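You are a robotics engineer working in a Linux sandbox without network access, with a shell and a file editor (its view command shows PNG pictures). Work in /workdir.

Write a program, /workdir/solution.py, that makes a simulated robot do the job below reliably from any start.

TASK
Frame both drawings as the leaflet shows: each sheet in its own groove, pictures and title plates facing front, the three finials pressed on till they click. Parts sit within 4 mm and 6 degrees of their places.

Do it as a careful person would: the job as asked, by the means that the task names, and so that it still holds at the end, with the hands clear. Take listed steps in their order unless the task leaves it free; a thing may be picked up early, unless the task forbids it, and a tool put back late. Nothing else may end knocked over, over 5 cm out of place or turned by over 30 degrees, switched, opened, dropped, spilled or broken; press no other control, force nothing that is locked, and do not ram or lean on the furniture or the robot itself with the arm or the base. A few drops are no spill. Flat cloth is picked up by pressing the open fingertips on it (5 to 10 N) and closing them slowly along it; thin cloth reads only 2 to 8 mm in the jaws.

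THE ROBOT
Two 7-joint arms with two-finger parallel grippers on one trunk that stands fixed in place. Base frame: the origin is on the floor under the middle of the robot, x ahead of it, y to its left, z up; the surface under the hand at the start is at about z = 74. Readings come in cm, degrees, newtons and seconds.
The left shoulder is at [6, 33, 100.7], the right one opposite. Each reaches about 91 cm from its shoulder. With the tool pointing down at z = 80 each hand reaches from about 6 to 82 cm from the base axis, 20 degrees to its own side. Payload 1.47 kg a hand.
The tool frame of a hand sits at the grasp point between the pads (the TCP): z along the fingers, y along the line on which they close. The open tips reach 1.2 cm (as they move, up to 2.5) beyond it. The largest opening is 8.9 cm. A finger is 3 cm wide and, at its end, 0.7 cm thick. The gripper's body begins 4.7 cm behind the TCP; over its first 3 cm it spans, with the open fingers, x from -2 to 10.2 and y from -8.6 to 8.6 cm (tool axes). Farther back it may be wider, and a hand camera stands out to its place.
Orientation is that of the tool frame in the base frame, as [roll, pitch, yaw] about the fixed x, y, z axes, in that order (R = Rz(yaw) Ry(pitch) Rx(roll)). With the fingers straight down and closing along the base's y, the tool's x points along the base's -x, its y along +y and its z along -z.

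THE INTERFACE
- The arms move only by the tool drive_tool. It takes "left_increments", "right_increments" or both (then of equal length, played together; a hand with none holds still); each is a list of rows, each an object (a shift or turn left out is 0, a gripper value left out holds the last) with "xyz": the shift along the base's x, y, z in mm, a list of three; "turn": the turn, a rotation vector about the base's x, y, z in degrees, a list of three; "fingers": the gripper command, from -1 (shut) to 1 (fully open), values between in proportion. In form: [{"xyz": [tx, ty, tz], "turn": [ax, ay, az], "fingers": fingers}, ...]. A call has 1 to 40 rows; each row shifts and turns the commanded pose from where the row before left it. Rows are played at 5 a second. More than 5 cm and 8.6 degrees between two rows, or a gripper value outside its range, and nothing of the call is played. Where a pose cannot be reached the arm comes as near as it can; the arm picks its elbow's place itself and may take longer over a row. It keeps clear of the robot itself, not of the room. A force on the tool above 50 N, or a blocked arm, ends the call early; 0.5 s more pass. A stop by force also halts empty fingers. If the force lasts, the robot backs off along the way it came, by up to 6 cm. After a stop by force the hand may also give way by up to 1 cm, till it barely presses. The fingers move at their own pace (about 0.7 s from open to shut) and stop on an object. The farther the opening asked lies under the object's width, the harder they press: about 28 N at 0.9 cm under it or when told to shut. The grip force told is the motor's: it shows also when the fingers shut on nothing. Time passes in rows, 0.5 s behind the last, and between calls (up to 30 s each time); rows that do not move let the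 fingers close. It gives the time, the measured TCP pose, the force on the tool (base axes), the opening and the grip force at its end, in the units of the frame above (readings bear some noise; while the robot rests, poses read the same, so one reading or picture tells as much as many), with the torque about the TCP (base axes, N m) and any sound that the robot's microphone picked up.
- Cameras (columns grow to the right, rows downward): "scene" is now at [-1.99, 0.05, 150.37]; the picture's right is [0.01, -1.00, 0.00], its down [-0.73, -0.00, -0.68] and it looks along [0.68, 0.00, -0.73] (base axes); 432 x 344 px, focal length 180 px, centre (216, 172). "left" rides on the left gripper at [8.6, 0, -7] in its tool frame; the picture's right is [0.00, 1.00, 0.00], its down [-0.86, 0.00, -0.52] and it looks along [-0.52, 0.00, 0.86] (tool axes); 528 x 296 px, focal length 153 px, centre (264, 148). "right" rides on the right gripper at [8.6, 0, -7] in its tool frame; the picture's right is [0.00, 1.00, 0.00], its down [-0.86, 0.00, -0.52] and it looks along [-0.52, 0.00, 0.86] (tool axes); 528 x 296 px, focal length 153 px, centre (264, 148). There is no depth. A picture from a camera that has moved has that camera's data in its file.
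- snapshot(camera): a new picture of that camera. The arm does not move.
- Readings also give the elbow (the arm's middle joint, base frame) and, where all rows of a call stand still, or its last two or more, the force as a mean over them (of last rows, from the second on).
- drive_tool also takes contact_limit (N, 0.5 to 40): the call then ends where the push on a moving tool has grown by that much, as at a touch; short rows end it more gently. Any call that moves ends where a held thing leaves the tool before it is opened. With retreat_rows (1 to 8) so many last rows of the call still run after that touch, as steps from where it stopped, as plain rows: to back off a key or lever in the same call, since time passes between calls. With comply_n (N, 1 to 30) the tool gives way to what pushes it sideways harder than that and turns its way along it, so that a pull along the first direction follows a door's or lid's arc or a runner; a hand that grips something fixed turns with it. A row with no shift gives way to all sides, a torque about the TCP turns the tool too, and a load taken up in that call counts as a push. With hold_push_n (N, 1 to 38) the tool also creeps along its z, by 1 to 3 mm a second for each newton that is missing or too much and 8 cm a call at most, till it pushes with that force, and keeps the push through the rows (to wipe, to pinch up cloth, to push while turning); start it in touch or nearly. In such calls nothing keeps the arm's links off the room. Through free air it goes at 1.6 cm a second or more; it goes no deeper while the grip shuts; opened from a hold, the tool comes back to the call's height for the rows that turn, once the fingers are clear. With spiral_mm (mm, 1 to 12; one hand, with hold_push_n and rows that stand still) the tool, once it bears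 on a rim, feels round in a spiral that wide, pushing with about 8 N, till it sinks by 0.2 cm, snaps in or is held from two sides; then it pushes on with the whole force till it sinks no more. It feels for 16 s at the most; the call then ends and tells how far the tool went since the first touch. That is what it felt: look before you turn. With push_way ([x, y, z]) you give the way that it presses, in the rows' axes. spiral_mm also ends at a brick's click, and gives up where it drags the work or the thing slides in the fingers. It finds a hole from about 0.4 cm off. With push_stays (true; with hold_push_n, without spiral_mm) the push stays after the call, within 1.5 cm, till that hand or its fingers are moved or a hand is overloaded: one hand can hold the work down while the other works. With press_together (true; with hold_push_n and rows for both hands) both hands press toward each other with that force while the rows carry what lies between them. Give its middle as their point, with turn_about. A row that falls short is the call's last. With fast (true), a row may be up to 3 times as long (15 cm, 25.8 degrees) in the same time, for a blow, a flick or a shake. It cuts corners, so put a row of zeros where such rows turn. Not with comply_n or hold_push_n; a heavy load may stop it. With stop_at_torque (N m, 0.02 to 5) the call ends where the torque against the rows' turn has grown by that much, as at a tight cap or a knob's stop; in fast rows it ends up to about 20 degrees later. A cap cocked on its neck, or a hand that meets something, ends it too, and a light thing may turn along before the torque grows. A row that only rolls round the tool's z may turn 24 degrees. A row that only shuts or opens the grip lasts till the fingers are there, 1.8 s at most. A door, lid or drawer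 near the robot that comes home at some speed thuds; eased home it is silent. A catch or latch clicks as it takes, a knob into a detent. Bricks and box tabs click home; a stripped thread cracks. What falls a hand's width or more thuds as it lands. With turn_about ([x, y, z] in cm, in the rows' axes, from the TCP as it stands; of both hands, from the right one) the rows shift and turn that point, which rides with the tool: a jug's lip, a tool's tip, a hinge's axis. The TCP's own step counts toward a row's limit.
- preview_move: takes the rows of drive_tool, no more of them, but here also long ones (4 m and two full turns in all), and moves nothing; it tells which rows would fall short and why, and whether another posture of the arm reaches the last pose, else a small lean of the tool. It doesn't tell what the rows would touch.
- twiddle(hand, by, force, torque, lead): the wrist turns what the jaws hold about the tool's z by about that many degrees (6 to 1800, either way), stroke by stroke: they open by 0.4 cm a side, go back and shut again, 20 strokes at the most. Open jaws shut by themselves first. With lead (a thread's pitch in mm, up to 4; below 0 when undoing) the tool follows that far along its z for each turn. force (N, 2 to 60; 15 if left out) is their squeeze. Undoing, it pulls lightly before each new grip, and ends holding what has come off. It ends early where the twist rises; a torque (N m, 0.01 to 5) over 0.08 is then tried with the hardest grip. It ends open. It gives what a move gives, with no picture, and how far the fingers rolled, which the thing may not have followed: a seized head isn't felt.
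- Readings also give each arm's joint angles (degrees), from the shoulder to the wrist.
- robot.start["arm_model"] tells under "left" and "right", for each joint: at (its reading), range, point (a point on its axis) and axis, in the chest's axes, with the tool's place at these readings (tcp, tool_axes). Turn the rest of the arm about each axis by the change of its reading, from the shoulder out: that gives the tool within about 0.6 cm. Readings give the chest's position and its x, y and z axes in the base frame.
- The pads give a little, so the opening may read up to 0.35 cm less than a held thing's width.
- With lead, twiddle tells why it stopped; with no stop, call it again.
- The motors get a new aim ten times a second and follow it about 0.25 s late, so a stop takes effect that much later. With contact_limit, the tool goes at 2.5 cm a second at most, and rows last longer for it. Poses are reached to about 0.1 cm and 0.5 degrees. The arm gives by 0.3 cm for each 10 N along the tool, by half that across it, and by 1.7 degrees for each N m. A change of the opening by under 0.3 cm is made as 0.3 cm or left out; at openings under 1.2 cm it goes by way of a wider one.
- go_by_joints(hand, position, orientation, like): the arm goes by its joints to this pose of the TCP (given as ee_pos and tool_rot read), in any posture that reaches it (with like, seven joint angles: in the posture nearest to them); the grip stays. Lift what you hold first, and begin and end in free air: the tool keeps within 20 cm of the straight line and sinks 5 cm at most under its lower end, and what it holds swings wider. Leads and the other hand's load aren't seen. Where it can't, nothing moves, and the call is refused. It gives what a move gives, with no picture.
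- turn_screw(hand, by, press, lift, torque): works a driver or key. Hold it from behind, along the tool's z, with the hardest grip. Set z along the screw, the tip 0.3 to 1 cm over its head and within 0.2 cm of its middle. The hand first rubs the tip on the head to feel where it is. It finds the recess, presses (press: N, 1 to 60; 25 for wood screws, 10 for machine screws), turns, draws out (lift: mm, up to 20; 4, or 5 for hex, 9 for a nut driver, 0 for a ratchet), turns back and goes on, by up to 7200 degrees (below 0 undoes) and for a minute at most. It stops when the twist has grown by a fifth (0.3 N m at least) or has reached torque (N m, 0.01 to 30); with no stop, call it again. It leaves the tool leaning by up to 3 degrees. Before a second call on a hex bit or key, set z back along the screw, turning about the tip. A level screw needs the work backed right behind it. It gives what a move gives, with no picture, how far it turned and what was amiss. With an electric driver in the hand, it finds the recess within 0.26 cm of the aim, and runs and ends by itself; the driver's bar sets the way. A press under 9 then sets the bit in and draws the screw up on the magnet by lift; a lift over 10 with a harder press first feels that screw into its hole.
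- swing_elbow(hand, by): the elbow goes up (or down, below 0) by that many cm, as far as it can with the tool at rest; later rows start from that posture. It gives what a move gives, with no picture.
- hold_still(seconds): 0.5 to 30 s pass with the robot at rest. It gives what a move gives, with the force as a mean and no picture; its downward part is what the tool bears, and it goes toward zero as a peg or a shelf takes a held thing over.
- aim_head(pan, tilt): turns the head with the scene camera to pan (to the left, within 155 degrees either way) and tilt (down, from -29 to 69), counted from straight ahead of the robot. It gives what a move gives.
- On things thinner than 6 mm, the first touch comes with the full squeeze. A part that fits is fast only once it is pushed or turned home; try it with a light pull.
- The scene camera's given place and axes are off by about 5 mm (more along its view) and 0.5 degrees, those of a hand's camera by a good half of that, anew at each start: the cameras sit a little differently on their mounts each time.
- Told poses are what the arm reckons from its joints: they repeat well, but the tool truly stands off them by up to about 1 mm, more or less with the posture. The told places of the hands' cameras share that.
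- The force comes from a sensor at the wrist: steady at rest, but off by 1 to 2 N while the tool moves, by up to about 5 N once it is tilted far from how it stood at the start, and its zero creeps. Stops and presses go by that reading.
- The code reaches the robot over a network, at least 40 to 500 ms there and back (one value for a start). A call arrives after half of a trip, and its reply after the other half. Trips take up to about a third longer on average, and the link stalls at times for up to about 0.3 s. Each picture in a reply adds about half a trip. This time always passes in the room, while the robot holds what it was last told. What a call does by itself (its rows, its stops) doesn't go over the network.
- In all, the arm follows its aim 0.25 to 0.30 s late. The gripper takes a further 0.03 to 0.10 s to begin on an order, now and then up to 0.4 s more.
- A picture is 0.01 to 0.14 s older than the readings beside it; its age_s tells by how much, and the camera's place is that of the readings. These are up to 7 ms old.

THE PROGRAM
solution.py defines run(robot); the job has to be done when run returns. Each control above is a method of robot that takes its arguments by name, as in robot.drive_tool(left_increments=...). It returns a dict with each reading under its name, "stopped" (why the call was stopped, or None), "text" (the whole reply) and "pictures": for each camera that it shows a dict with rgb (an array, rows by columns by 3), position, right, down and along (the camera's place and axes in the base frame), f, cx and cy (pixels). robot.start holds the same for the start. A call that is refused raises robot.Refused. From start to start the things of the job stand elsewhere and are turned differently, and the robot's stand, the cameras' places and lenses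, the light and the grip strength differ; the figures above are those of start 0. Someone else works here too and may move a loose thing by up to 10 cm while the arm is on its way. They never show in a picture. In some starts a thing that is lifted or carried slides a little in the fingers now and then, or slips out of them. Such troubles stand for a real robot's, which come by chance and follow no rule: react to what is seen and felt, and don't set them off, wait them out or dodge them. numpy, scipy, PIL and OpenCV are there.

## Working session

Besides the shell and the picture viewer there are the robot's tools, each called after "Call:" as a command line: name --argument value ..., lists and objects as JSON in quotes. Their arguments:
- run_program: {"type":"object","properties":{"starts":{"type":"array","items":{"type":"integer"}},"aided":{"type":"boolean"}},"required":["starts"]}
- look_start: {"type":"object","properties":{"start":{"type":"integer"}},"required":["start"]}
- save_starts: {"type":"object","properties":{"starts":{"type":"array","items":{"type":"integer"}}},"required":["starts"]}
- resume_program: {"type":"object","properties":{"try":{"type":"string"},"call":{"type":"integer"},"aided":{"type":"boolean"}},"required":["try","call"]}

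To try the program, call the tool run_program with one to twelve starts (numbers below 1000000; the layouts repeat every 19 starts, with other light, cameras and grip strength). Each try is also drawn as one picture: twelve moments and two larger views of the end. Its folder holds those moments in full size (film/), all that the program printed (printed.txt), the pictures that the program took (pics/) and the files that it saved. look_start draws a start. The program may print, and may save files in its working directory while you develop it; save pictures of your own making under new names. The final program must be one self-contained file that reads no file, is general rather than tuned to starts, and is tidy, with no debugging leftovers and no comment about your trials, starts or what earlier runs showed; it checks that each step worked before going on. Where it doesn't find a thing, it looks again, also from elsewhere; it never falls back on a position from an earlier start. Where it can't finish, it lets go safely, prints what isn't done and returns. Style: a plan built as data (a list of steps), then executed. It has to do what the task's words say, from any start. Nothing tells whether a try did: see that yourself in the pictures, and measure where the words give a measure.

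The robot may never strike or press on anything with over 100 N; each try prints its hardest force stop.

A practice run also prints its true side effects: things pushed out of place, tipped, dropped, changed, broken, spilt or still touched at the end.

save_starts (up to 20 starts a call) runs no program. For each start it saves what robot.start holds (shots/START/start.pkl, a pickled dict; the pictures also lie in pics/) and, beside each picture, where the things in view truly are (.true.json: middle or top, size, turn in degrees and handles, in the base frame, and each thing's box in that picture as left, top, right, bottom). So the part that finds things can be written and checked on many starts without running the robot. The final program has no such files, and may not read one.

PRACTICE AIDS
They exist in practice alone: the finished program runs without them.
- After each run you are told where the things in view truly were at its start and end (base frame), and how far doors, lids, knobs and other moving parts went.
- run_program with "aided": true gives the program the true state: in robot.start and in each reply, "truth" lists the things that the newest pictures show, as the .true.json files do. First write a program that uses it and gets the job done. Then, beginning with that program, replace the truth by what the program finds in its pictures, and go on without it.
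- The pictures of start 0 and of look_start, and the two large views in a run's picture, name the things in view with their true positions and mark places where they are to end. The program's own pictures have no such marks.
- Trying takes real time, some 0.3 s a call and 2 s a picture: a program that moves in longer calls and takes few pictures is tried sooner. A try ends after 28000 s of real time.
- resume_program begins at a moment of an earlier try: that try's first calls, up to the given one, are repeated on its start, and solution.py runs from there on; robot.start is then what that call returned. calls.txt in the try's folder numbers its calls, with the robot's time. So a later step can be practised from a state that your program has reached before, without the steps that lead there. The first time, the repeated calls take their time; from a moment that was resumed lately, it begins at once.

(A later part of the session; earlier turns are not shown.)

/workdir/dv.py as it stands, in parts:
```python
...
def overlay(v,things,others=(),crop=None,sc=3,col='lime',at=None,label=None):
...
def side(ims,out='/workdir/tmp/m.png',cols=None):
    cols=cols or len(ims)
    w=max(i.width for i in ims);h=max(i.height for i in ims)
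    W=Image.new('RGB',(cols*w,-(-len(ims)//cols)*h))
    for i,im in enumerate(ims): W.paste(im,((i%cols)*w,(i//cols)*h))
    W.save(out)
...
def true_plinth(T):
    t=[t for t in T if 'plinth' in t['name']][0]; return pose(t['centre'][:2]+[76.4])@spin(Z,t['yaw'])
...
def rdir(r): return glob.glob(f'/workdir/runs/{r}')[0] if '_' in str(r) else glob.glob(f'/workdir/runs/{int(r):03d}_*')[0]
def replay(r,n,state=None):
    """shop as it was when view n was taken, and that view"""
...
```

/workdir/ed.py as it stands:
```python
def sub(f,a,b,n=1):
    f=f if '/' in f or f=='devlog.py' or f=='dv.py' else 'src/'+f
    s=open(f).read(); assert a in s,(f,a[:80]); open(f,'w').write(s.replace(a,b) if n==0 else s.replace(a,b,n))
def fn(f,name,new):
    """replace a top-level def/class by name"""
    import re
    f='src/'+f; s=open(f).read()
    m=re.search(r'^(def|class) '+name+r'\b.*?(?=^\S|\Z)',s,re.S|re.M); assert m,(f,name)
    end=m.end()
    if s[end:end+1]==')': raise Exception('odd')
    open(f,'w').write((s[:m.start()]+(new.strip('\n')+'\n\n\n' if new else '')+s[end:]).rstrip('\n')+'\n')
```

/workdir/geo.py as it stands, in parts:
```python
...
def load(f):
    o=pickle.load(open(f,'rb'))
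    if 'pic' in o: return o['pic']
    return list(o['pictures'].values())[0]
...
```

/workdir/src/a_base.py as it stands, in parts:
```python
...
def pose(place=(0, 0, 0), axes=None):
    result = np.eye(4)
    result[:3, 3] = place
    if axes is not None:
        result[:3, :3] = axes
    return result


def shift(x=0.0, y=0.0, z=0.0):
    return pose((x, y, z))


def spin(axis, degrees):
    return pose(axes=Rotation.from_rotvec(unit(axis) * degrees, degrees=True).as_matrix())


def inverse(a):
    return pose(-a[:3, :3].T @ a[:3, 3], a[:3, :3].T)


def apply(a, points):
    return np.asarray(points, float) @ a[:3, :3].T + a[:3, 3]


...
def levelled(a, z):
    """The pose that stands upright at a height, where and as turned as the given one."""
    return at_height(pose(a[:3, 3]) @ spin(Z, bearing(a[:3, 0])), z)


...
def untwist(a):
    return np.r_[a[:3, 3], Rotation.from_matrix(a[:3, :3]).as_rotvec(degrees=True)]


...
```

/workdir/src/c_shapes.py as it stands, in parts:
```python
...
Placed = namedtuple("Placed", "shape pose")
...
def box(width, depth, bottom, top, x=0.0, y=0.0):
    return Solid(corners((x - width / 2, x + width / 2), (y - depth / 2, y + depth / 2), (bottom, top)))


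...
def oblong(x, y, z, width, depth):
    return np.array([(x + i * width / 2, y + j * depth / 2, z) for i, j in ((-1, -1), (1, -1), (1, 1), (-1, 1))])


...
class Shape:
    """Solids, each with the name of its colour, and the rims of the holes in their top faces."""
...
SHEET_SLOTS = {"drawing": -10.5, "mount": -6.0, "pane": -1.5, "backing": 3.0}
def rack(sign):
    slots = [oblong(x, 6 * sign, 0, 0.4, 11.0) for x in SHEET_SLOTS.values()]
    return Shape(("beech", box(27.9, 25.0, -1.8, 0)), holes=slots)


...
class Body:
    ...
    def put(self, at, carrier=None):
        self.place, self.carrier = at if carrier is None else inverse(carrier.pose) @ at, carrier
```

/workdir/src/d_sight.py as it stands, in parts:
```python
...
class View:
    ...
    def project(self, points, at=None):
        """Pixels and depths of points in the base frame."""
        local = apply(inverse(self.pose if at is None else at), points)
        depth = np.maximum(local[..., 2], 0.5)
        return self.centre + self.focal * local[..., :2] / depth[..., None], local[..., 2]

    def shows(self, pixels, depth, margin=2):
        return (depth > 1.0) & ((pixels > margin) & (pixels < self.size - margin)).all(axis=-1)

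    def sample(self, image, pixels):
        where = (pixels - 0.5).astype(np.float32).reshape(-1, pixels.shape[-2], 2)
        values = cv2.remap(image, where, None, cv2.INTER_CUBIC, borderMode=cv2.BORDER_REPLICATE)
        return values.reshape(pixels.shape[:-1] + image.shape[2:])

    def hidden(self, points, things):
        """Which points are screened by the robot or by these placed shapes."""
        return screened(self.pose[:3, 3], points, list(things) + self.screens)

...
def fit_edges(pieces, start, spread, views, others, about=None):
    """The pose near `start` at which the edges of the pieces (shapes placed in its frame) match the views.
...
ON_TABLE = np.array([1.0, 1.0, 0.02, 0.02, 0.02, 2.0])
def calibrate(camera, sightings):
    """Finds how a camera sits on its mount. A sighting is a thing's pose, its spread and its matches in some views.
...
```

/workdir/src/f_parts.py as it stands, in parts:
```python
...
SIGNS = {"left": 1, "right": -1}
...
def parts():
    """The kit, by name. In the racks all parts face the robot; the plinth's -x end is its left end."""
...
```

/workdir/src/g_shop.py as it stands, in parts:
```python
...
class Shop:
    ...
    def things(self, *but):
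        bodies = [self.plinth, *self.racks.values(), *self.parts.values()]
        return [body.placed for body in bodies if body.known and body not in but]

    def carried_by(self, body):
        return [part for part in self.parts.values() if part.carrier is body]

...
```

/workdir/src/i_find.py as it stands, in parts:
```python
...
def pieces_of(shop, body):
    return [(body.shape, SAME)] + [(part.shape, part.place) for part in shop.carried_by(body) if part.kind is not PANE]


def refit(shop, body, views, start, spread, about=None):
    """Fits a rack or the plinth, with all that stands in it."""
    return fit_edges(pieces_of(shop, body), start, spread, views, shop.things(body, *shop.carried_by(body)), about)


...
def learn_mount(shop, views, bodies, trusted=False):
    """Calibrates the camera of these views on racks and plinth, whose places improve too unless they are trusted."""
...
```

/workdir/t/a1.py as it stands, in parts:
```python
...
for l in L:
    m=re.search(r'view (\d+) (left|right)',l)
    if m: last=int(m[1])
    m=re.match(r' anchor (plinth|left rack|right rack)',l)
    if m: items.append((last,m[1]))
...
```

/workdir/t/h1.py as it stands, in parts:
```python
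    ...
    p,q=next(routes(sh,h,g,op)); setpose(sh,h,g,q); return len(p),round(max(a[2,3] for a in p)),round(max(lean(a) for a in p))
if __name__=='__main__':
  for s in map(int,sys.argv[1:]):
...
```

Call:
run_program --starts '[1,5,7,12]' --aided true

```text
start 1: the program ran to its end; ended at 686 s after 426 calls; force stops 0; side effects: none; picture: runs/017_start1/film.png
truly, at the start (base frame, cm): frame plinth middle [64.6, -6.8, 75.2], turned -65.0 degrees; end post middle [64.0, 19.0, 82.9], turned -90.0 degrees; middle post middle [64.0, 13.2, 82.9], turned -90.0 degrees; end post middle [64.0, -33.0, 82.9], turned 90.0 degrees; glazing pane middle [60.5, 29.0, 81.1], turned -90.0 degrees; window mount middle [55.8, 29.0, 81.2], turned -90.0 degrees; pot study middle [51.5, 29.0, 81.1], turned -90.0 degrees; backing board middle [65.0, 29.0, 81.1], turned -90.0 degrees; gold title plate middle [51.5, 19.0, 76.4], turned -90.0 degrees; glazing pane middle [60.5, -43.0, 81.1], turned -90.0 degrees; window mount middle [55.8, -43.0, 81.2], turned -90.0 degrees; leaf study middle [51.5, -43.0, 81.1], turned -90.0 degrees; backing board middle [65.0, -43.0, 81.1], turned -90.0 degrees; silver title plate middle [51.5, -33.0, 76.4], turned -90.0 degrees; top rail middle [62.0, -27.1, 77.2], turned 0.0 degrees; finial middle [57.0, 19.0, 77.3], turned -90.0 degrees
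truly, at the end (base frame, cm): frame plinth middle [46.0, -7.3, 75.2], turned -85.0 degrees; end post middle [46.5, 5.0, 83.5], turned -85.0 degrees; middle post middle [47.4, -7.2, 83.5], turned 95.0 degrees; end post middle [48.4, -19.3, 83.5], turned 95.0 degrees; glazing pane middle [46.0, -1.3, 83.2], turned -86.0 degrees; window mount middle [46.6, -1.2, 83.2], turned -86.0 degrees; pot study middle [47.2, -1.2, 83.2], turned -86.0 degrees; backing board middle [47.9, -1.1, 83.2], turned -86.0 degrees; gold title plate middle [42.4, -1.5, 76.8], turned -85.0 degrees; glazing pane middle [47.0, -13.4, 83.2], turned -85.0 degrees; window mount middle [47.6, -13.3, 83.2], turned -85.0 degrees; leaf study middle [48.3, -13.3, 83.2], turned -85.0 degrees; backing board middle [48.9, -13.2, 83.2], turned -85.0 degrees; silver title plate middle [51.5, -33.0, 76.4], turned -90.0 degrees; top rail middle [47.4, -7.1, 90.6], turned -85.0 degrees; finial middle [46.5, 5.0, 92.7], turned -86.0 degrees
fit the right title plate: the right hand finds no way to [ 52. -33.  83.]
fit the right title plate: the right hand finds no way to [ 52. -33.  83.]
The frame is built.
calls 426 views 103 cpu 38

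start 5: the program ran to its end; ended at 813 s after 445 calls; force stops 0; side effects: fr title0 is still touched; picture: runs/017_start5/film.png
truly, at the start (base frame, cm): frame plinth middle [57.9, 0.1, 75.2], turned 167.0 degrees; end post middle [64.0, 24.0, 82.9], turned -90.0 degrees; middle post middle [64.0, 18.2, 82.9], turned -90.0 degrees; end post middle [62.8, -28.6, 82.9], turned 94.0 degrees; glazing pane middle [60.5, 34.0, 81.1], turned -90.0 degrees; window mount middle [55.8, 34.0, 81.2], turned -90.0 degrees; pot study middle [51.5, 34.0, 81.1], turned -90.0 degrees; backing board middle [65.0, 34.0, 81.1], turned -90.0 degrees; gold title plate middle [51.5, 24.0, 76.4], turned -90.0 degrees; glazing pane middle [60.1, -38.8, 81.1], turned -86.0 degrees; window mount middle [55.5, -39.2, 81.2], turned -86.0 degrees; leaf study middle [51.2, -39.5, 81.1], turned -86.0 degrees; backing board middle [64.6, -38.5, 81.1], turned -86.0 degrees; silver title plate middle [50.4, -29.6, 76.4], turned -86.0 degrees; top rail middle [60.4, -22.9, 77.2], turned 4.0 degrees; finial middle [57.0, 24.0, 77.3], turned -90.0 degrees
truly, at the end (base frame, cm): frame plinth middle [46.3, -2.6, 75.2], turned -91.0 degrees; end post middle [47.9, 9.6, 83.5], turned -92.0 degrees; middle post middle [47.7, -2.6, 83.5], turned 89.0 degrees; end post middle [47.5, -14.8, 83.5], turned 89.0 degrees; glazing pane middle [46.8, 3.5, 83.2], turned -91.0 degrees; window mount middle [47.5, 3.5, 83.2], turned -91.0 degrees; pot study middle [48.1, 3.5, 83.2], turned -91.0 degrees; backing board middle [48.7, 3.5, 83.2], turned -91.0 degrees; gold title plate middle [43.6, 3.6, 78.1], turned -92.0 degrees; glazing pane middle [46.7, -8.7, 83.2], turned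 -91.0 degrees; window mount middle [47.3, -8.8, 83.2], turned -91.0 degrees; leaf study middle [47.9, -8.8, 83.2], turned -91.0 degrees; backing board middle [48.5, -8.8, 83.2], turned -91.0 degrees; silver title plate middle [50.4, -29.6, 76.4], turned -86.0 degrees; top rail middle [47.8, -2.6, 90.6], turned 89.0 degrees; finial middle [47.9, 9.6, 92.7], turned -91.0 degrees
tion.py", line 1233, in refit
    return fit_edges(pieces_of(shop, body), start, spread, views, shop.things(body, *shop.carried_by(body)), about)
  File "solution.py", line 686, in fit_edges
    probes = view.probe(things, others, np.clip(2.5 * doubt * scale, 3, 24) if stage == 0 else 3)
  File "solution.py", line 643, in probe
    profile = self.sample(self.rgb, pixels[:, None] + offsets[:, None, None] * normals[:, None, None]).mean(axis=2)
              ~~~~~~~~~~~^^^^^^^^^^^^^^^^^^^^^^^^^^^^^^^^^^^^^^^^^^^^^^^^^^^^^^^^^^^^^^^^^^^^^^^^^^^^^
  File "solution.py", line 564, in sample
    values = cv2.remap(image, where, None, cv2.INTER_CUBIC, borderMode=cv2.BORDER_REPLICATE)
cv2.error: OpenCV(4.12.0) /io/opencv/modules/imgproc/src/imgwarp.cpp:1713: error: (-215:Assertion failed) dst.cols < SHRT_MAX && dst.rows < SHRT_MAX && src.cols < SHRT_MAX && src.rows < SHRT_MAX in function 'remap'


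calls 445 views 104 cpu 29

start 7: the program ran to its end; ended at 859 s after 445 calls; force stops 0; side effects: none; picture: runs/017_start7/film.png
truly, at the start (base frame, cm): frame plinth middle [57.2, -3.0, 75.2], turned -26.0 degrees; end post middle [64.0, 24.0, 82.9], turned -90.0 degrees; middle post middle [64.0, 18.2, 82.9], turned -90.0 degrees; end post middle [63.3, -31.7, 82.9], turned 87.0 degrees; glazing pane middle [60.5, 34.0, 81.1], turned -90.0 degrees; window mount middle [55.8, 34.0, 81.2], turned -90.0 degrees; pot study middle [51.5, 34.0, 81.1], turned -90.0 degrees; backing board middle [65.0, 34.0, 81.1], turned -90.0 degrees; gold title plate middle [51.5, 24.0, 76.4], turned -90.0 degrees; glazing pane middle [59.3, -41.5, 81.1], turned -93.0 degrees; window mount middle [54.6, -41.2, 81.2], turned -93.0 degrees; leaf study middle [50.3, -41.0, 81.1], turned -93.0 degrees; backing board middle [63.8, -41.7, 81.1], turned -93.0 degrees; silver title plate middle [50.8, -31.0, 76.4], turned -93.0 degrees; top rail middle [61.6, -25.7, 77.2], turned -3.0 degrees; finial middle [57.0, 24.0, 77.3], turned -90.0 degrees
truly, at the end (base frame, cm): frame plinth middle [46.1, -3.6, 75.2], turned -88.0 degrees; end post middle [47.0, 8.6, 83.5], turned -88.0 degrees; middle post middle [47.5, -3.6, 83.5], turned 94.0 degrees; end post middle [48.0, -15.8, 83.5], turned 93.0 degrees; glazing pane middle [46.3, 2.4, 83.2], turned -88.0 degrees; window mount middle [46.9, 2.5, 83.2], turned -88.0 degrees; pot study middle [47.6, 2.5, 83.2], turned -88.0 degrees; gold title plate middle [44.0, 2.4, 76.6], turned -88.0 degrees; glazing pane middle [46.8, -9.8, 83.2], turned -88.0 degrees; window mount middle [47.4, -9.8,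 83.2], turned -88.0 degrees; leaf study middle [48.1, -9.7, 83.2], turned -88.0 degrees; silver title plate middle [43.3, -9.9, 76.8], turned -87.0 degrees; top rail middle [47.5, -3.5, 90.6], turned -88.0 degrees; finial middle [47.0, 8.6, 92.7], turned -88.0 degrees; finial middle [47.5, -3.6, 92.7], turned -21.0 degrees; finial middle [48.0, -15.8, 92.7], turned -88.0 degrees
fit the rail: the plinth is not where it was
fit the left title plate: the right hand lost what it held
fit the right title plate: the left hand finds no way to [ 50. -31.  83.]
The frame is built.
calls 445 views 112 cpu 39

start 12: the program ran to its end; ended at 670 s after 404 calls; force stops 0; side effects: fr title0 is still touched; picture: runs/017_start12/film.png
truly, at the start (base frame, cm): frame plinth middle [59.9, 6.3, 75.2], turned 3.0 degrees; end post middle [64.0, 24.0, 82.9], turned -90.0 degrees; middle post middle [64.0, 18.2, 82.9], turned -90.0 degrees; end post middle [64.1, -30.1, 82.9], turned 91.0 degrees; glazing pane middle [60.5, 34.0, 81.1], turned -90.0 degrees; window mount middle [55.8, 34.0, 81.2], turned -90.0 degrees; pot study middle [51.5, 34.0, 81.1], turned -90.0 degrees; backing board middle [65.0, 34.0, 81.1], turned -90.0 degrees; gold title plate middle [51.5, 24.0, 76.4], turned -90.0 degrees; glazing pane middle [60.8, -40.2, 81.1], turned -89.0 degrees; window mount middle [56.1, -40.3, 81.2], turned -89.0 degrees; leaf study middle [51.8, -40.3, 81.1], turned -89.0 degrees; backing board middle [65.3, -40.1, 81.1], turned -89.0 degrees; silver title plate middle [51.6, -30.3, 76.4], turned -89.0 degrees; top rail middle [62.0, -24.2, 77.2], turned 1.0 degrees; finial middle [57.0, 24.0, 77.3], turned -90.0 degrees
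truly, at the end (base frame, cm): frame plinth middle [46.3, -3.5, 75.2], turned -87.0 degrees; end post middle [47.1, 8.8, 83.5], turned -87.0 degrees; middle post middle [47.7, -3.4, 83.5], turned 93.0 degrees; end post middle [48.3, -15.6, 83.5], turned 93.0 degrees; glazing pane middle [46.5, 2.7, 83.2], turned -87.0 degrees; window mount middle [47.1, 2.8, 83.2], turned -87.0 degrees; pot study middle [47.7, 2.8, 83.2], turned -87.0 degrees; backing board middle [48.3, 2.8, 83.2], turned -87.0 degrees; gold title plate middle [42.9, 2.5, 78.7], turned -87.0 degrees; glazing pane middle [47.1, -9.5, 83.2], turned -87.0 degrees; window mount middle [47.7, -9.5, 83.2], turned -87.0 degrees; leaf study middle [48.3, -9.5, 83.2], turned -87.0 degrees; backing board middle [48.9, -9.5, 83.2], turned -87.0 degrees; silver title plate middle [51.6, -30.3, 76.4], turned -89.0 degrees; top rail middle [47.7, -3.4, 90.6], turned 93.0 degrees; finial middle [47.1, 8.8, 92.7], turned -87.0 degrees
tion.py", line 1233, in refit
    return fit_edges(pieces_of(shop, body), start, spread, views, shop.things(body, *shop.carried_by(body)), about)
  File "solution.py", line 686, in fit_edges
    probes = view.probe(things, others, np.clip(2.5 * doubt * scale, 3, 24) if stage == 0 else 3)
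  File "solution.py", line 643, in probe
    profile = self.sample(self.rgb, pixels[:, None] + offsets[:, None, None] * normals[:, None, None]).mean(axis=2)
              ~~~~~~~~~~~^^^^^^^^^^^^^^^^^^^^^^^^^^^^^^^^^^^^^^^^^^^^^^^^^^^^^^^^^^^^^^^^^^^^^^^^^^^^^
  File "solution.py", line 564, in sample
    values = cv2.remap(image, where, None, cv2.INTER_CUBIC, borderMode=cv2.BORDER_REPLICATE)
cv2.error: OpenCV(4.12.0) /io/opencv/modules/imgproc/src/imgwarp.cpp:1713: error: (-215:Assertion failed) dst.cols < SHRT_MAX && dst.rows < SHRT_MAX && src.cols < SHRT_MAX && src.rows < SHRT_MAX in function 'remap'


calls 404 views 101 cpu 28
```

```bash
cd /workdir && cat > sumlog.py <<'E'
import sys,re,glob
for d in sorted(glob.glob(f'/workdir/runs/{sys.argv[1]}*')):
    L=open(d+'/log.txt').read(); o=[]
    for blk in L.split('STEP ')[1:]:
        name=blk.split('\n')[0]; name=re.sub(r' c\d+$','',name).replace('fit the ','').replace('left ','l').replace('right ','r').replace('middle ','m').replace('press the ','P').replace(' home','').replace('title ','')
        n=len(re.findall(r'^   c',blk,re.M)); pk=len(re.findall('stopped in row \d+ \(\w+ hand\): the force',blk))
        sl=[float(x) for x in re.findall(r'measure .*? moved in tool \[\s*\S+\s+\S+\s+(\S+)',blk)]
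        o.append(f"{name[:6]}:{n}"+(f'/p{pk}' if pk else '')+(f'/s{max(sl):.1f}' if sl and max(sl)>0.3 else '')+('/DROP' if 'held thing' in blk else '')+('/R' if 'REGAIN' in blk else '')+('/FAIL' if 'FAILED' in blk else ''))
    print(d.split('/')[-1],' '.join(o))
E
python3 sumlog.py 017 2>/dev/null
```

```text
017_start1 find t:23 set th:9 lpost:24/p1 rpost:21/p1 mpost:21/s0.9 lbacki:23/p2 rbacki:22/p1 ldrawi:21 rdrawi:21 lmount:22 rmount:21 lpane:24/p1 rpane:22 rail:18 rfinia:17/p1 Prfini:10/p1 mfinia:19/p1 Pmfini:9/p1 lfinia:17/p1 Plfini:10/p1 lplate:48/p9 rplate:4/R/FAIL take t:0
017_start12 find t:23 set th:9 lpost:33/p4 rpost:21/p1 mpost:25/p1 lbacki:23/p2 rbacki:22/p1 ldrawi:21 rdrawi:24/p1 lmount:21 rmount:21 lpane:22 rpane:22/s1.6 rail:18/p1/s0.3 rfinia:17/p1 Prfini:11/p1 mfinia:20/p1 Pmfini:12/p1 lfinia:17/p1 Plfini:9/p1 lplate:13/FAIL
017_start5 find t:23 set th:9 lpost:24/p1 rpost:21/s1.3 mpost:21/s1.3 lbacki:20/p1 rbacki:24/p1 ldrawi:22 rdrawi:21 lmount:21 rmount:24/p1/s1.0 lpane:21/s0.7 rpane:22/s0.8 rail:18 rfinia:17/p1 Prfini:9/p1 mfinia:20/s0.8 Pmfini:9/p1 lfinia:17/p1 Plfini:9/p1 lplate:73/p18/FAIL
017_start7 find t:23 set th:9 lpost:24/p1 rpost:21/p1 mpost:33/p4 lbacki:20/p1 rbacki:22/p1 ldrawi:21 rdrawi:21 lmount:22 rmount:21 lpane:21/s0.9 rpane:22 rail:39/p1/R rfinia:17/p1 Prfini:10/p1 mfinia:19/p1 Pmfini:10/p1 lfinia:17/p1 Plfini:9/p1 lplate:21/DROP/R rplate:19/R take t:4
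```

View /workdir/runs/017_start7/film.png

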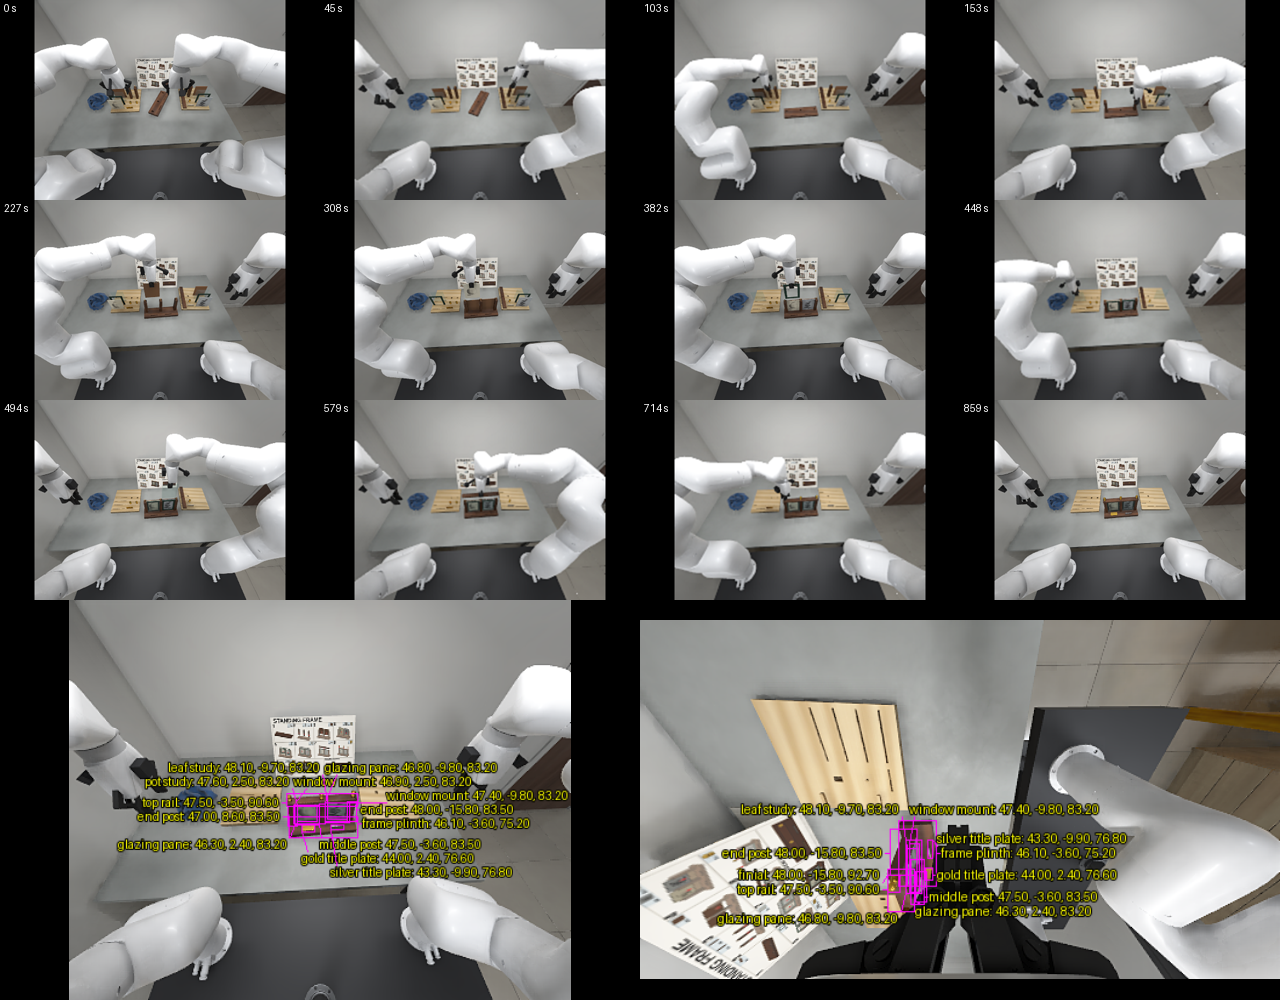

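```bash
cd /workdir && for s in 1 5 7; do echo == $s; sed -n '/STEP fit the left title/,$p' runs/017_start$s/log.txt | cut -c1-170 | awk -v s=$s '(s==7 && NR<62 && !/^   c.*(drive|go_by)/ ) || (s!=7 && NR<30) || (s==7 && /held/)' ; done
```

```text
== 1
STEP fit the left title plate c374
 best_carry right cost 34.7 hold 1 w 5.6 cam 180 lean 22 -> -176 22 floor 0.1 [3.6s]
   c375 t601.5 drive l n19 [33.78, 41.89, 109.98] F [0.0, -0.3, 0.0] op 0.0  
   c376 t611.0 drive r n40 [51.33, 18.79, 86.23] F [0.5, 0.2, 1.1] op 6.99  
   c377 t612.2 drive r n2 [51.34, 18.76, 82.68] F [0.6, 0.1, 0.5] op 6.99  
   c378 view 99 right
 anchor left rack share 0.75 sup 174 at [62.04 23.19 75.78] 0.2  [0.0s]
 presence left title plate 0.67 [0.0s]
   c379 t613.5 drive r n2 [51.45, 19.01, 81.53] F [0.8, 0.1, 0.5] op 6.99  
   c380 t615.4 drive r n6 [51.53, 18.98, 78.68] F [0.9, 0.0, 0.8] op 6.99  
   c381 t617.0 drive r n1 [51.52, 18.99, 78.68] F [0.7, 0.0, 0.7] op 5.6  
   c382 t618.2 drive r n3 [51.49, 19.0, 80.69] F [0.8, 0.3, 0.7] op 5.6  
   c383 t621.9 drive r n15 [42.27, -1.72, 97.51] F [0.7, -0.1, 0.7] op 5.6  
   c384 view 100 right
 anchor plinth share 0.63 sup 252 at [45.95 -7.39 76.47] -85.2 err [-0.05 -0.1   0.07] yaw -0.2 tilt 0 [0.1s]
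 measure left title plate moved in tool [-0.   -0.01 -0.01  0.01  0.46  0.01] over seat [ 0.16  0.02 18.44 -0.42  0.34] err [ 0.2  -0.01  0.11] yaw -0.1 tilt 0 [0.2s]
   c385 t629.7 drive r n17 [42.28, -1.53, 81.03] F [0.6, 0.1, 0.6] op 5.6  
   c386 t630.5 drive r n1 [42.28, -1.54, 81.05] F [0.4, -0.2, 0.6] op 5.6  
   c387 view 101 right
 anchor plinth share 0.63 sup 187 at [46.15 -7.49 76.41] -85.4 err [ 0.15 -0.19  0.01] yaw -0.4 tilt 0 [0.1s]
 measure left title plate moved in tool [ 0.03  0.01  0.09 -0.    0.44 -0.01] over seat [-0.12 -0.15  1.95 -0.61 -0.23] err [ 0.21  0.05 -0.04] yaw 0.8 tilt 0 [0.2s]
   c388 t631.9 drive r n2 [42.43, -1.63, 80.43] F [0.9, 0.0, 0.7] op 5.6  
   c389 t633.5 drive r n7 [42.43, -1.67, 80.07] F [0.8, 0.2, 1.3] op 5.6 stopped in row 5 (right hand): the force on t 
   c390 t634.4 drive r n1 [42.44, -1.69, 80.62] F [0.9, 0.0, 0.3] op 5.6  
   c391 t635.4 drive r n2 [42.44, -1.59, 80.43] F [0.7, 0.1, 0.2] op 5.6  
   c392 t637.2 drive r n7 [42.49, -1.45, 79.88] F [0.7, 0.8, 0.2] op 5.6 stopped in row 6 (right hand): the force on t 
   c393 t638.1 drive r n1 [42.36, -1.6, 80.62] F [1.0, 0.3, 0.3] op 5.6  
   c394 t639.1 drive r n2 [42.39, -1.65, 80.43] F [0.5, 0.3, 0.5] op 5.6  
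   c395 t640.7 drive r n7 [42.41, -1.65, 80.09] F [0.9, 0.3, 1.0] op 5.6 stopped in row 5 (right hand): the force on t 
== 5
STEP fit the left title plate c372
 best_carry right cost 31.4 hold 1 w 5.6 cam -180 lean 22 -> 179 22 floor 0.1 [2.9s]
   c373 t701.9 drive l n18 [33.88, 41.81, 109.97] F [-0.1, 0.8, -0.5] op 0.0  
   c374 t711.4 drive r n40 [51.42, 24.11, 86.25] F [-0.5, -0.2, 1.0] op 6.99  
   c375 t712.8 drive r n2 [51.39, 24.11, 82.67] F [-0.5, -0.1, 0.8] op 6.99  
   c376 view 99 right
 anchor left rack share 0.69 sup 172 at [62.05 28.33 75.79] 0.0  [0.0s]
 presence left title plate 0.57 [0.0s]
   c377 t714.7 drive r n2 [51.46, 24.48, 81.37] F [-0.7, -0.1, 0.6] op 6.99  
   c378 t717.0 drive r n6 [51.44, 24.54, 78.58] F [-0.5, -0.1, 0.7] op 6.99  
   c379 t719.0 drive r n1 [51.48, 24.5, 78.62] F [-0.3, -2.6, 1.3] op 5.59  
   c380 t720.5 drive r n3 [51.37, 24.56, 80.69] F [-0.3, -0.7, 0.5] op 5.59  
   c381 t724.5 drive r n15 [43.16, 3.64, 97.41] F [-0.2, 0.2, 0.4] op 5.59  
   c382 view 100 right
 anchor plinth share 0.55 sup 227 at [46.25 -2.68 76.48] -91.0 err [-0.05 -0.08  0.08] yaw -0.0 tilt 0 [0.1s]
 measure left title plate moved in tool [ 0.04 -0.01 -0.2   0.    1.38  0.02] over seat [-0.12 -0.13 18.5  -1.36 -0.12] err [0.04 0.02 0.17] yaw 1.2 tilt 4 [0.2s]
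   c383 t732.8 drive r n17 [43.24, 3.53, 80.98] F [-0.5, -0.4, 0.6] op 5.59  
   c384 t733.9 drive r n1 [43.22, 3.51, 80.96] F [-0.5, -0.3, 0.6] op 5.59  
   c385 view 101 right
 anchor plinth share 0.53 sup 162 at [46.45 -2.92 76.42] -91.1 err [ 0.15 -0.32  0.02] yaw -0.1 tilt 0 [0.1s]
 measure left title plate moved in tool [ 0.03 -0.01  0.01  0.01  0.02 -0.01] over seat [-0.23 -0.24  2.08 -0.02 -0.16] err [ 0.03 -0.02  0.2 ] yaw 1.1 tilt 3 [0.2s]
   c386 t735.9 drive r n2 [43.43, 3.18, 80.26] F [-0.6, -0.2, 0.7] op 5.59  
   c387 t737.5 drive r n5 [43.51, 3.28, 80.07] F [-0.3, -0.5, 0.3] op 5.59 stopped in row 3 (right hand): the force on t 
   c388 t738.6 drive r n1 [43.5, 3.29, 80.37] F [-0.4, -0.5, 0.4] op 5.59  
   c389 t739.9 drive r n2 [43.5, 3.28, 80.25] F [-0.5, -0.6, 0.5] op 5.59  
   c390 t741.5 drive r n6 [43.47, 3.26, 80.04] F [-0.4, -0.6, 0.6] op 5.59 stopped in row 4 (right hand): the force on t 
   c391 t742.6 drive r n1 [43.47, 3.29, 80.34] F [-0.2, -0.5, 0.4] op 5.59  
   c392 t743.9 drive r n2 [43.39, 3.3, 80.25] F [-0.5, -0.3, 0.4] op 5.59  
   c393 t745.5 drive r n6 [43.39, 3.27, 80.06] F [-0.6, -0.7, 1.5] op 5.59 stopped in row 4 (right hand): the force on t 
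== 7
STEP fit the left title plate c401
 best_carry right cost 32.5 hold 1 w 5.6 cam 180 lean 22 -> -178 22 floor 0.1 [3.3s]
   c405 view 104 right
 anchor left rack share 0.73 sup 186 at [62.18 28.55 75.8 ] 0.3  [0.0s]
 presence left title plate 0.70 [0.0s]
   c411 view 105 right
 anchor plinth share 0.57 sup 236 at [46.07 -3.67 76.47] -87.6 err [-0.03 -0.07  0.07] yaw 0.4 tilt 0 [0.1s]
 measure left title plate moved in tool [ 0.06  0.02 -0.24 -0.01  1.5   0.  ] over seat [ 0.11 -0.15 18.56 -1.39  0.09] err [0.19 0.   0.22] yaw -0.3 tilt 0 [0.2s]
   c412 t772.4 drive r n17 [42.58, 2.25, 93.22] F [0.1, 0.3, -0.2] op 0.0 stopped in row 5 (right hand): the held thing thud
 !insert: the right hand lost what it held
 REGAIN
   c418 view 106 left
   c420 view 107 left
   c422 view 108 left
 presence left title plate 0.68 [0.0s]
DONE fit the left title plate
STEP fit the right title plate c422
 best_carry left cost 40.7 hold 1 w 5.6 cam 177 lean 30 -> -178 30 floor 0.2 [3.6s]
 REGAIN
 best_carry left cost 40.7 hold 1 w 5.6 cam 177 lean 30 -> -178 30 floor 0.2 [3.9s]
   c426 view 109 left
 anchor right rack share 0.76 sup 211 at [ 61.08 -35.9   75.79] -3.5  [0.1s]
 presence right title plate 0.73 [0.0s]
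   c432 view 110 left
 anchor plinth share 0.69 sup 333 at [45.96 -3.57 76.48] -88.0 err [-0.14  0.03  0.08] yaw 0.0 tilt 0 [0.2s]
 measure right title plate moved in tool [ 0.03  0.02  0.05 -0.01  0.48 -0.01] over seat [ 0.22  0.21 17.46 -0.28 -0.17] err [ 0.09 -0.01  0.03] yaw -0.6 tilt 2 [0.3s]
   c435 view 111 left
 anchor plinth share 0.64 sup 210 at [46.   -3.63 76.48] -87.6 err [-0.1  -0.03  0.08] yaw 0.4 tilt 0 [0.1s]
 measure right title plate moved in tool [ 0.05  0.   -0.15 -0.01  1.53  0.01] over seat [-0.01 -0.13  2.06 -1.32 -0.14] err [-0.07  0.04  0.12] yaw -0.7 tilt 1 [0.2s]
 insert right title plate height 0.41 [0.6s]
   c441 view 112 left
```

```bash
cd /workdir && cat > t/v1.py <<'E'
from dv import *
ims=[]
sh,v=replay('017_start7',104); R=shift(62,28,75.8); sh.racks['left'].put(R)
ims.append(overlay(v,[sh.racks['left'].placed,sh.parts['left title plate'].placed],crop=(60,0,468,230),sc=2.4))
sh,v=replay('017_start5',101); t=[t for t in v.truth if 'plinth' in t['name']][0]; sh.plinth.put(pose(t['centre'][:2]+[76.4])@spin(Z,t['yaw']))
ims.append(overlay(v,[x for x in sh.things(*sh.racks.values())],crop=(60,0,468,230),sc=2.4))
side(ims,cols=1)
E
./py t/v1.py
```

```text
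(no output)
```

View /workdir/tmp/m.png

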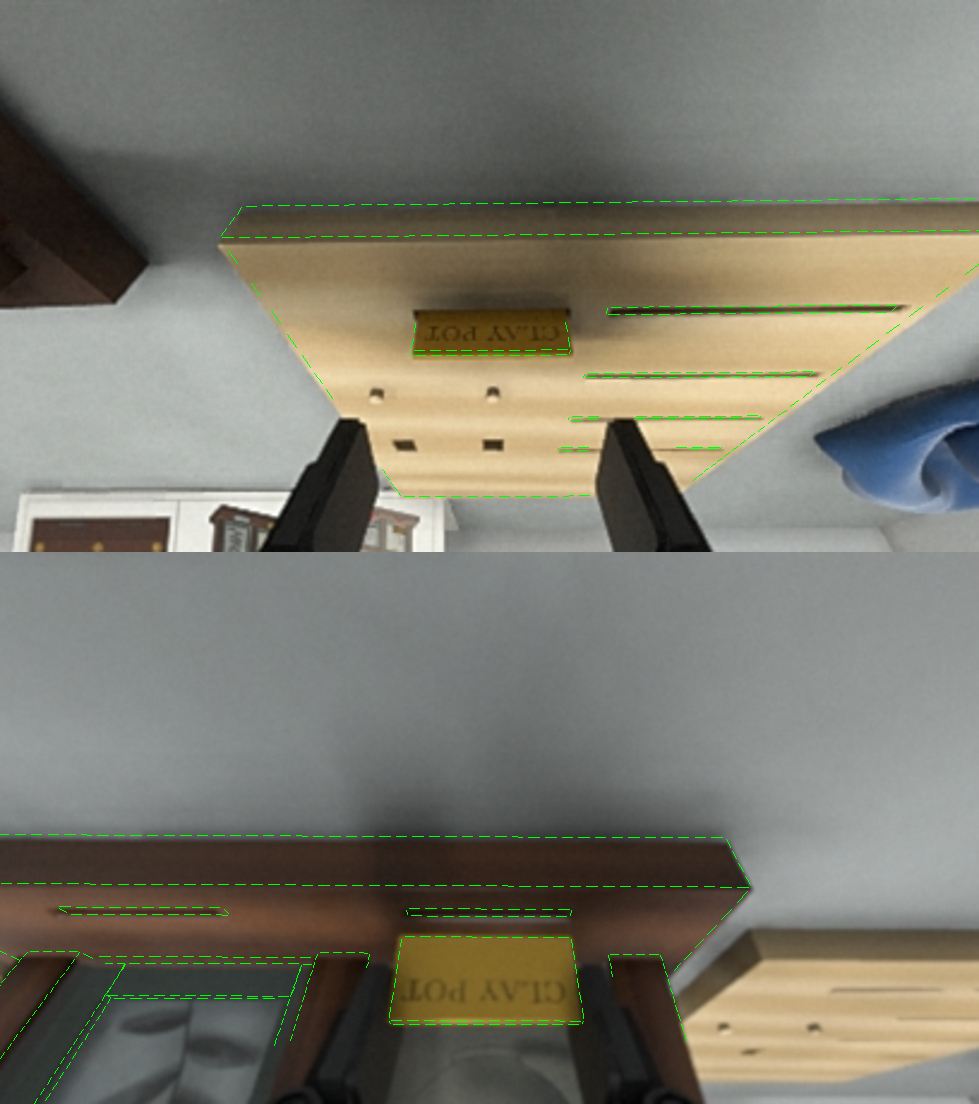

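```bash
cd /workdir && cat > t/a2.py <<'E'
from dv import *
import re
def true_plinth2(T):
    P=true_plinth(T); seats=parts(); A=[];B=[]
    for t in T:
        for p in seats.values():
            m=apply(P@p.seat,p.shape.middle)
            if np.linalg.norm(m-t['centre'])<0.28: A.append(apply(p.seat,p.shape.middle)[:2]@(1,1j)); B.append(t['centre'][0]+1j*t['centre'][1]); break
    A=np.array(A+[0]);B=np.array(B+[P[0,3]+1j*P[1,3]])
    if len(A)<4: return P
    r=((B-B.mean())*(A-A.mean()).conj()).sum(); r/=abs(r); o=B.mean()-r*A.mean()
    return shift(o.real,o.imag,76.4)@spin(Z,np.angle(r,deg=True))
def anchors(run):
    L=open(rdir(run)+'/log.txt').read().split('\n'); items=[];last=None;step=None
    for l in L:
        m=re.search(r'view (\d+) (left|right)',l)
        if m: last=int(m[1])
        if l.startswith('STEP'): step=re.sub(r' c\d+| home','',l).split(' the ')[1]
        m=re.match(r' anchor (plinth|left rack|right rack)',l)
        if m: items.append((last,m[1],step))
    return items
if __name__=='__main__':
  for s,y in ((1,23),(5,28),(7,28),(12,28)):
    run=f'017_start{s}'; R=shift(62,y,75.8); acc={}
    E={'front top':((-13.95,-11,0),(-13.95,11,0),X),'front bot':((-13.95,-11,-1.8),(-13.95,11,-1.8),X),'back top':((13.95,-11,0),(13.95,11,0),X),
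       'in top':((-13,-12.5,0),(13,-12.5,0),Y),'out top':((-13,12.5,0),(13,12.5,0),Y),'in bot':((-13,-12.5,-1.8),(13,-12.5,-1.8),Y),'out bot':((-13,12.5,-1.8),(13,12.5,-1.8),Y)}
    for n in range(2,105):
        try: sh,v=replay(run,n)
        except Exception: continue
        if v.camera.name=='scene': continue
        if n<12:
            st=pickle.load(open(rdir(run)+'/state_c23.pkl','rb')); v.camera.offset=st['cams'][v.camera.name][0]
        for k,(a,b,ax) in E.items():
            P=apply(R,np.linspace(a,b,20)); px,d=v.project(P); ok=v.shows(px,d)&(np.linalg.norm(px-v.centre,axis=1)<170)&(np.linalg.norm(P-v.pose[:3,3],axis=1)<33)
            ok&=~v.hidden(P+0.03*Z,[t for t in sh.things(sh.racks['left'])]+[Placed(Shape(('x',box(27.6,24.7,-1.8,-.05))),R)])
            if ok.sum()<6: continue
            offs=np.arange(-.8,.81,.04); pr=np.array([v.sample(v.rgb,v.project(P[ok]+o*ax)[0][None])[0].mean(0) for o in offs])
            g=np.linalg.norm(pr[2:]-pr[:-2],axis=1); acc.setdefault(k,[]).append(offs[1+g.argmax()])
    print(s,{k:f'{np.median(x):.2f}±{np.subtract(*np.percentile(x,[75,25]))/2:.2f}({len(x)})' for k,x in acc.items()})
E
./py t/a2.py
```

```text
1 {'front top': '-0.02±0.09(14)', 'in top': '-0.04±0.07(15)', 'back top': '-0.16±0.00(5)', 'front bot': '0.24±0.02(6)', 'out top': '0.04±0.06(6)', 'out bot': '-0.12±0.01(3)', 'in bot': '0.26±0.05(4)'}
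5 {'front top': '0.00±0.05(11)', 'in top': '-0.04±0.08(20)', 'back top': '-0.08±0.04(5)', 'front bot': '0.08±0.04(5)', 'in bot': '0.28±0.44(11)', 'out top': '0.04±0.12(6)', 'out bot': '-0.12±0.02(3)'}
7 {'front top': '0.00±0.07(11)', 'in top': '0.04±0.07(16)', 'back top': '-0.08±0.02(5)', 'front bot': '0.24±0.02(4)', 'in bot': '0.08±0.23(7)', 'out top': '0.10±0.08(6)', 'out bot': '-0.08±0.01(3)'}
12 {'front top': '0.10±0.04(12)', 'in top': '0.00±0.06(16)', 'in bot': '0.30±0.19(8)', 'back top': '-0.08±0.01(4)', 'front bot': '0.24±0.00(5)', 'out top': '0.12±0.06(6)', 'out bot': '-0.04±0.01(3)'}
```

```bash
cd /workdir && ./py - <<'E'
from ed import *
sub('c_shapes.py','box(27.9, 25.0, -1.8, 0)','box(27.85, 25.05, -1.62, 0)')
E
cat > t/a3.py <<'E'
exec(open('t/a2.py').read().split("if __name__")[0])
for s in (1,5,7,12):
    run=f'017_start{s}'; A=anchors(run); sh,v=replay(run,A[-3][0]); P=true_plinth2(v.truth)
    for side in SIGNS:
        M=[]; cam=None
        for n,name,step in A:
            if name!='plinth' or step.startswith('plinth'): continue
            sh,v=replay(run,n)
            if v.camera.name!=side: continue
            cam=cam or v.camera; v.camera=cam
            f=fit_edges(pieces_of(sh,sh.plinth),P,[.15,.15,.15,.25,.25,.3],[v],sh.things(sh.plinth,*sh.carried_by(sh.plinth)),pose(np.r_[sh.hands[side].pose[:2,3],80]))
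            M+=f.matches
        a=untwist(cam.offset); at=calibrate(cam,[(P,ON_TABLE,M)])[0]
        print(s,side,len(M),a,'->',untwist(cam.offset),'plinth',untwist(inverse(P)@at))
E
./py t/a3.py; grep -A3 "STEP fit the rail" runs/017_start7/log.txt | cut -c1-150;  grep -B8 -A3 '!anchor' runs/017_start7/log.txt | cut -c1-170
```

```text
1 left 26 [ 0.4   0.13 -0.31  0.13 -0.04 -0.06] -> [ 0.38  0.02 -0.19 -0.08  0.1  -0.35] plinth [-0.03 -0.04 -0.   -0.04 -0.01  0.19]
1 right 26 [-0.07  0.12 -0.39 -0.33  0.01  0.  ] -> [-0.02 -0.03 -0.25 -0.46 -0.11  0.01] plinth [ 0.04 -0.06 -0.   -0.01  0.01 -0.  ]
5 left 26 [0.09 0.2  0.31 0.07 0.22 0.16] -> [0.13 0.17 0.41 0.03 0.21 0.25] plinth [ 0.09 -0.04  0.   -0.02  0.   -0.13]
5 right 26 [ 0.18 -0.09  0.22  0.33 -0.06 -0.06] -> [ 0.18 -0.2   0.41  0.24 -0.15  0.03] plinth [ 0.09  0.    0.01 -0.04  0.02 -0.28]
7 left 29 [ 0.09 -0.13  0.08  0.1   0.01 -0.23] -> [ 0.03 -0.19  0.23  0.05  0.19 -0.45] plinth [-0.07 -0.03 -0.01  0.02  0.01 -0.07]
7 right 23 [ 0.13  0.01  0.34  0.2  -0.2   0.15] -> [ 0.16 -0.16  0.54  0.05 -0.29  0.2 ] plinth [-0.07  0.03  0.   -0.04  0.   -0.07]
12 left 26 [ 0.   -0.15 -0.26 -0.13 -0.48 -0.19] -> [-0.05 -0.12 -0.14 -0.14 -0.42 -0.12] plinth [ 0.03 -0.05 -0.    0.01 -0.01 -0.13]
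12 right 23 [-0.02  0.47  0.13 -0.07 -0.07 -0.02] -> [-0.06  0.44  0.28  0.    0.01 -0.24] plinth [ 0.01 -0.15 -0.   -0.03  0.   -0.15]
STEP fit the rail c280
 best_carry right cost 12.9 hold 5 w 3.2 cam -3 lean 0 -> 92 0 floor 0.0 [0.3s]
   c281 t516.6 drive r n17 [61.43, -25.42, 82.42] F [-0.5, 0.6, -0.3] op 5.2  
   c282 view 80 right
 anchor right rack share 0.70 sup 175 at [ 61.03 -35.48  75.85] -2.9  [0.1s]
 presence rail 0.93 [0.0s]
   c283 t518.4 drive r n2 [61.42, -25.46, 81.19] F [-0.6, 0.3, 0.2] op 5.2  
   c284 t520.1 drive r n4 [61.42, -25.49, 79.45] F [-0.7, 0.7, 0.2] op 5.2  
   c285 t521.3 drive r n1 [61.39, -25.48, 79.44] F [-0.8, 0.6, 1.0] op 3.2  
   c286 t522.8 drive r n3 [61.4, -25.47, 81.53] F [-0.3, 0.5, -0.9] op 3.2  
   c287 t527.5 drive r n19 [47.35, -3.43, 98.33] F [0.0, 0.6, -0.7] op 3.2  
   c288 view 81 right
 !anchor: the plinth is not where it was
 !measure: the plinth is not where it was
 !insert: the plinth is not where it was
 REGAIN
```

```bash
cd /workdir && cat > t/a4.py <<'E'
exec(open('t/a2.py').read().split("if __name__")[0])
import dv
REF={(1,'left'):[.38,.02,-.19,-.08,.1,-.35],(1,'right'):[-.02,-.03,-.25,-.46,-.11,.01],(5,'left'):[.13,.17,.41,.03,.21,.25],(5,'right'):[.18,-.2,.41,.24,-.15,.03],
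(7,'left'):[.03,-.19,.23,.05,.19,-.45],(7,'right'):[.16,-.16,.54,.05,-.29,.2],(12,'left'):[-.05,-.12,-.14,-.14,-.42,-.12],(12,'right'):[-.06,.44,.28,0,.01,-.24]}
def test():
  D=[]
  for s in (1,5,7,12):
    run=f'017_start{s}'
    for side,ns in (('left',(3,4,5,6)),('right',(8,9,10,11))):
        sh,v=replay(run,ns[-1]); V=[replay(run,n)[1] for n in ns]
        for x in V: x.camera=sh.cameras[side]
        learn_mount(sh,V,[sh.racks[side],sh.plinth]); D.append(untwist(sh.cameras[side].offset)-REF[s,side])
  print(np.mean(D,0),np.std(D,0))
test()
for top,z in ((0,-1.5),(0,-1.8)):
    dv.rack=lambda sign:Shape(("beech", box(27.85, 25.05, z, top)), holes=[oblong(x, 6 * sign, 0, 0.4, 11.0) for x in SHEET_SLOTS.values()]); test()
dv.rack=lambda sign:Shape(("beech", box(27.7, 24.85, -1.65, 0)), holes=[oblong(x, 6 * sign, 0, 0.4, 11.0) for x in SHEET_SLOTS.values()]); test()
E
./py t/a4.py
cat > t/v1.py <<'E'
from dv import *
sh,v=replay('017_start7',81)
for sp in ([0.2, 0.2, 0.015, 0.04, 0.04, 0.6],[0.2, 0.2, 0.1, 0.2, 0.2, 0.6]):
    f=refit(sh,sh.plinth,[v],levelled(sh.plinth.pose,76.4),sp,pose(apply(sh.plinth.pose,(0,1.4,15)))); print(f.share,f.support)
side([overlay(v,sh.things(),crop=(60,0,468,296),sc=2.4)])
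E
./py t/v1.py
```

```text
[-0.    0.02 -0.14  0.01 -0.01  0.02] [0.05 0.05 0.03 0.08 0.12 0.15]
[-0.    0.02 -0.14  0.01 -0.01  0.03] [0.05 0.05 0.03 0.08 0.12 0.15]
[-0.    0.02 -0.14  0.01 -0.01  0.02] [0.05 0.05 0.03 0.08 0.12 0.15]
[ 0.01  0.05  0.    0.02 -0.03  0.06] [0.04 0.07 0.03 0.08 0.08 0.15]
0.0 0.0
0.0 0.0
```

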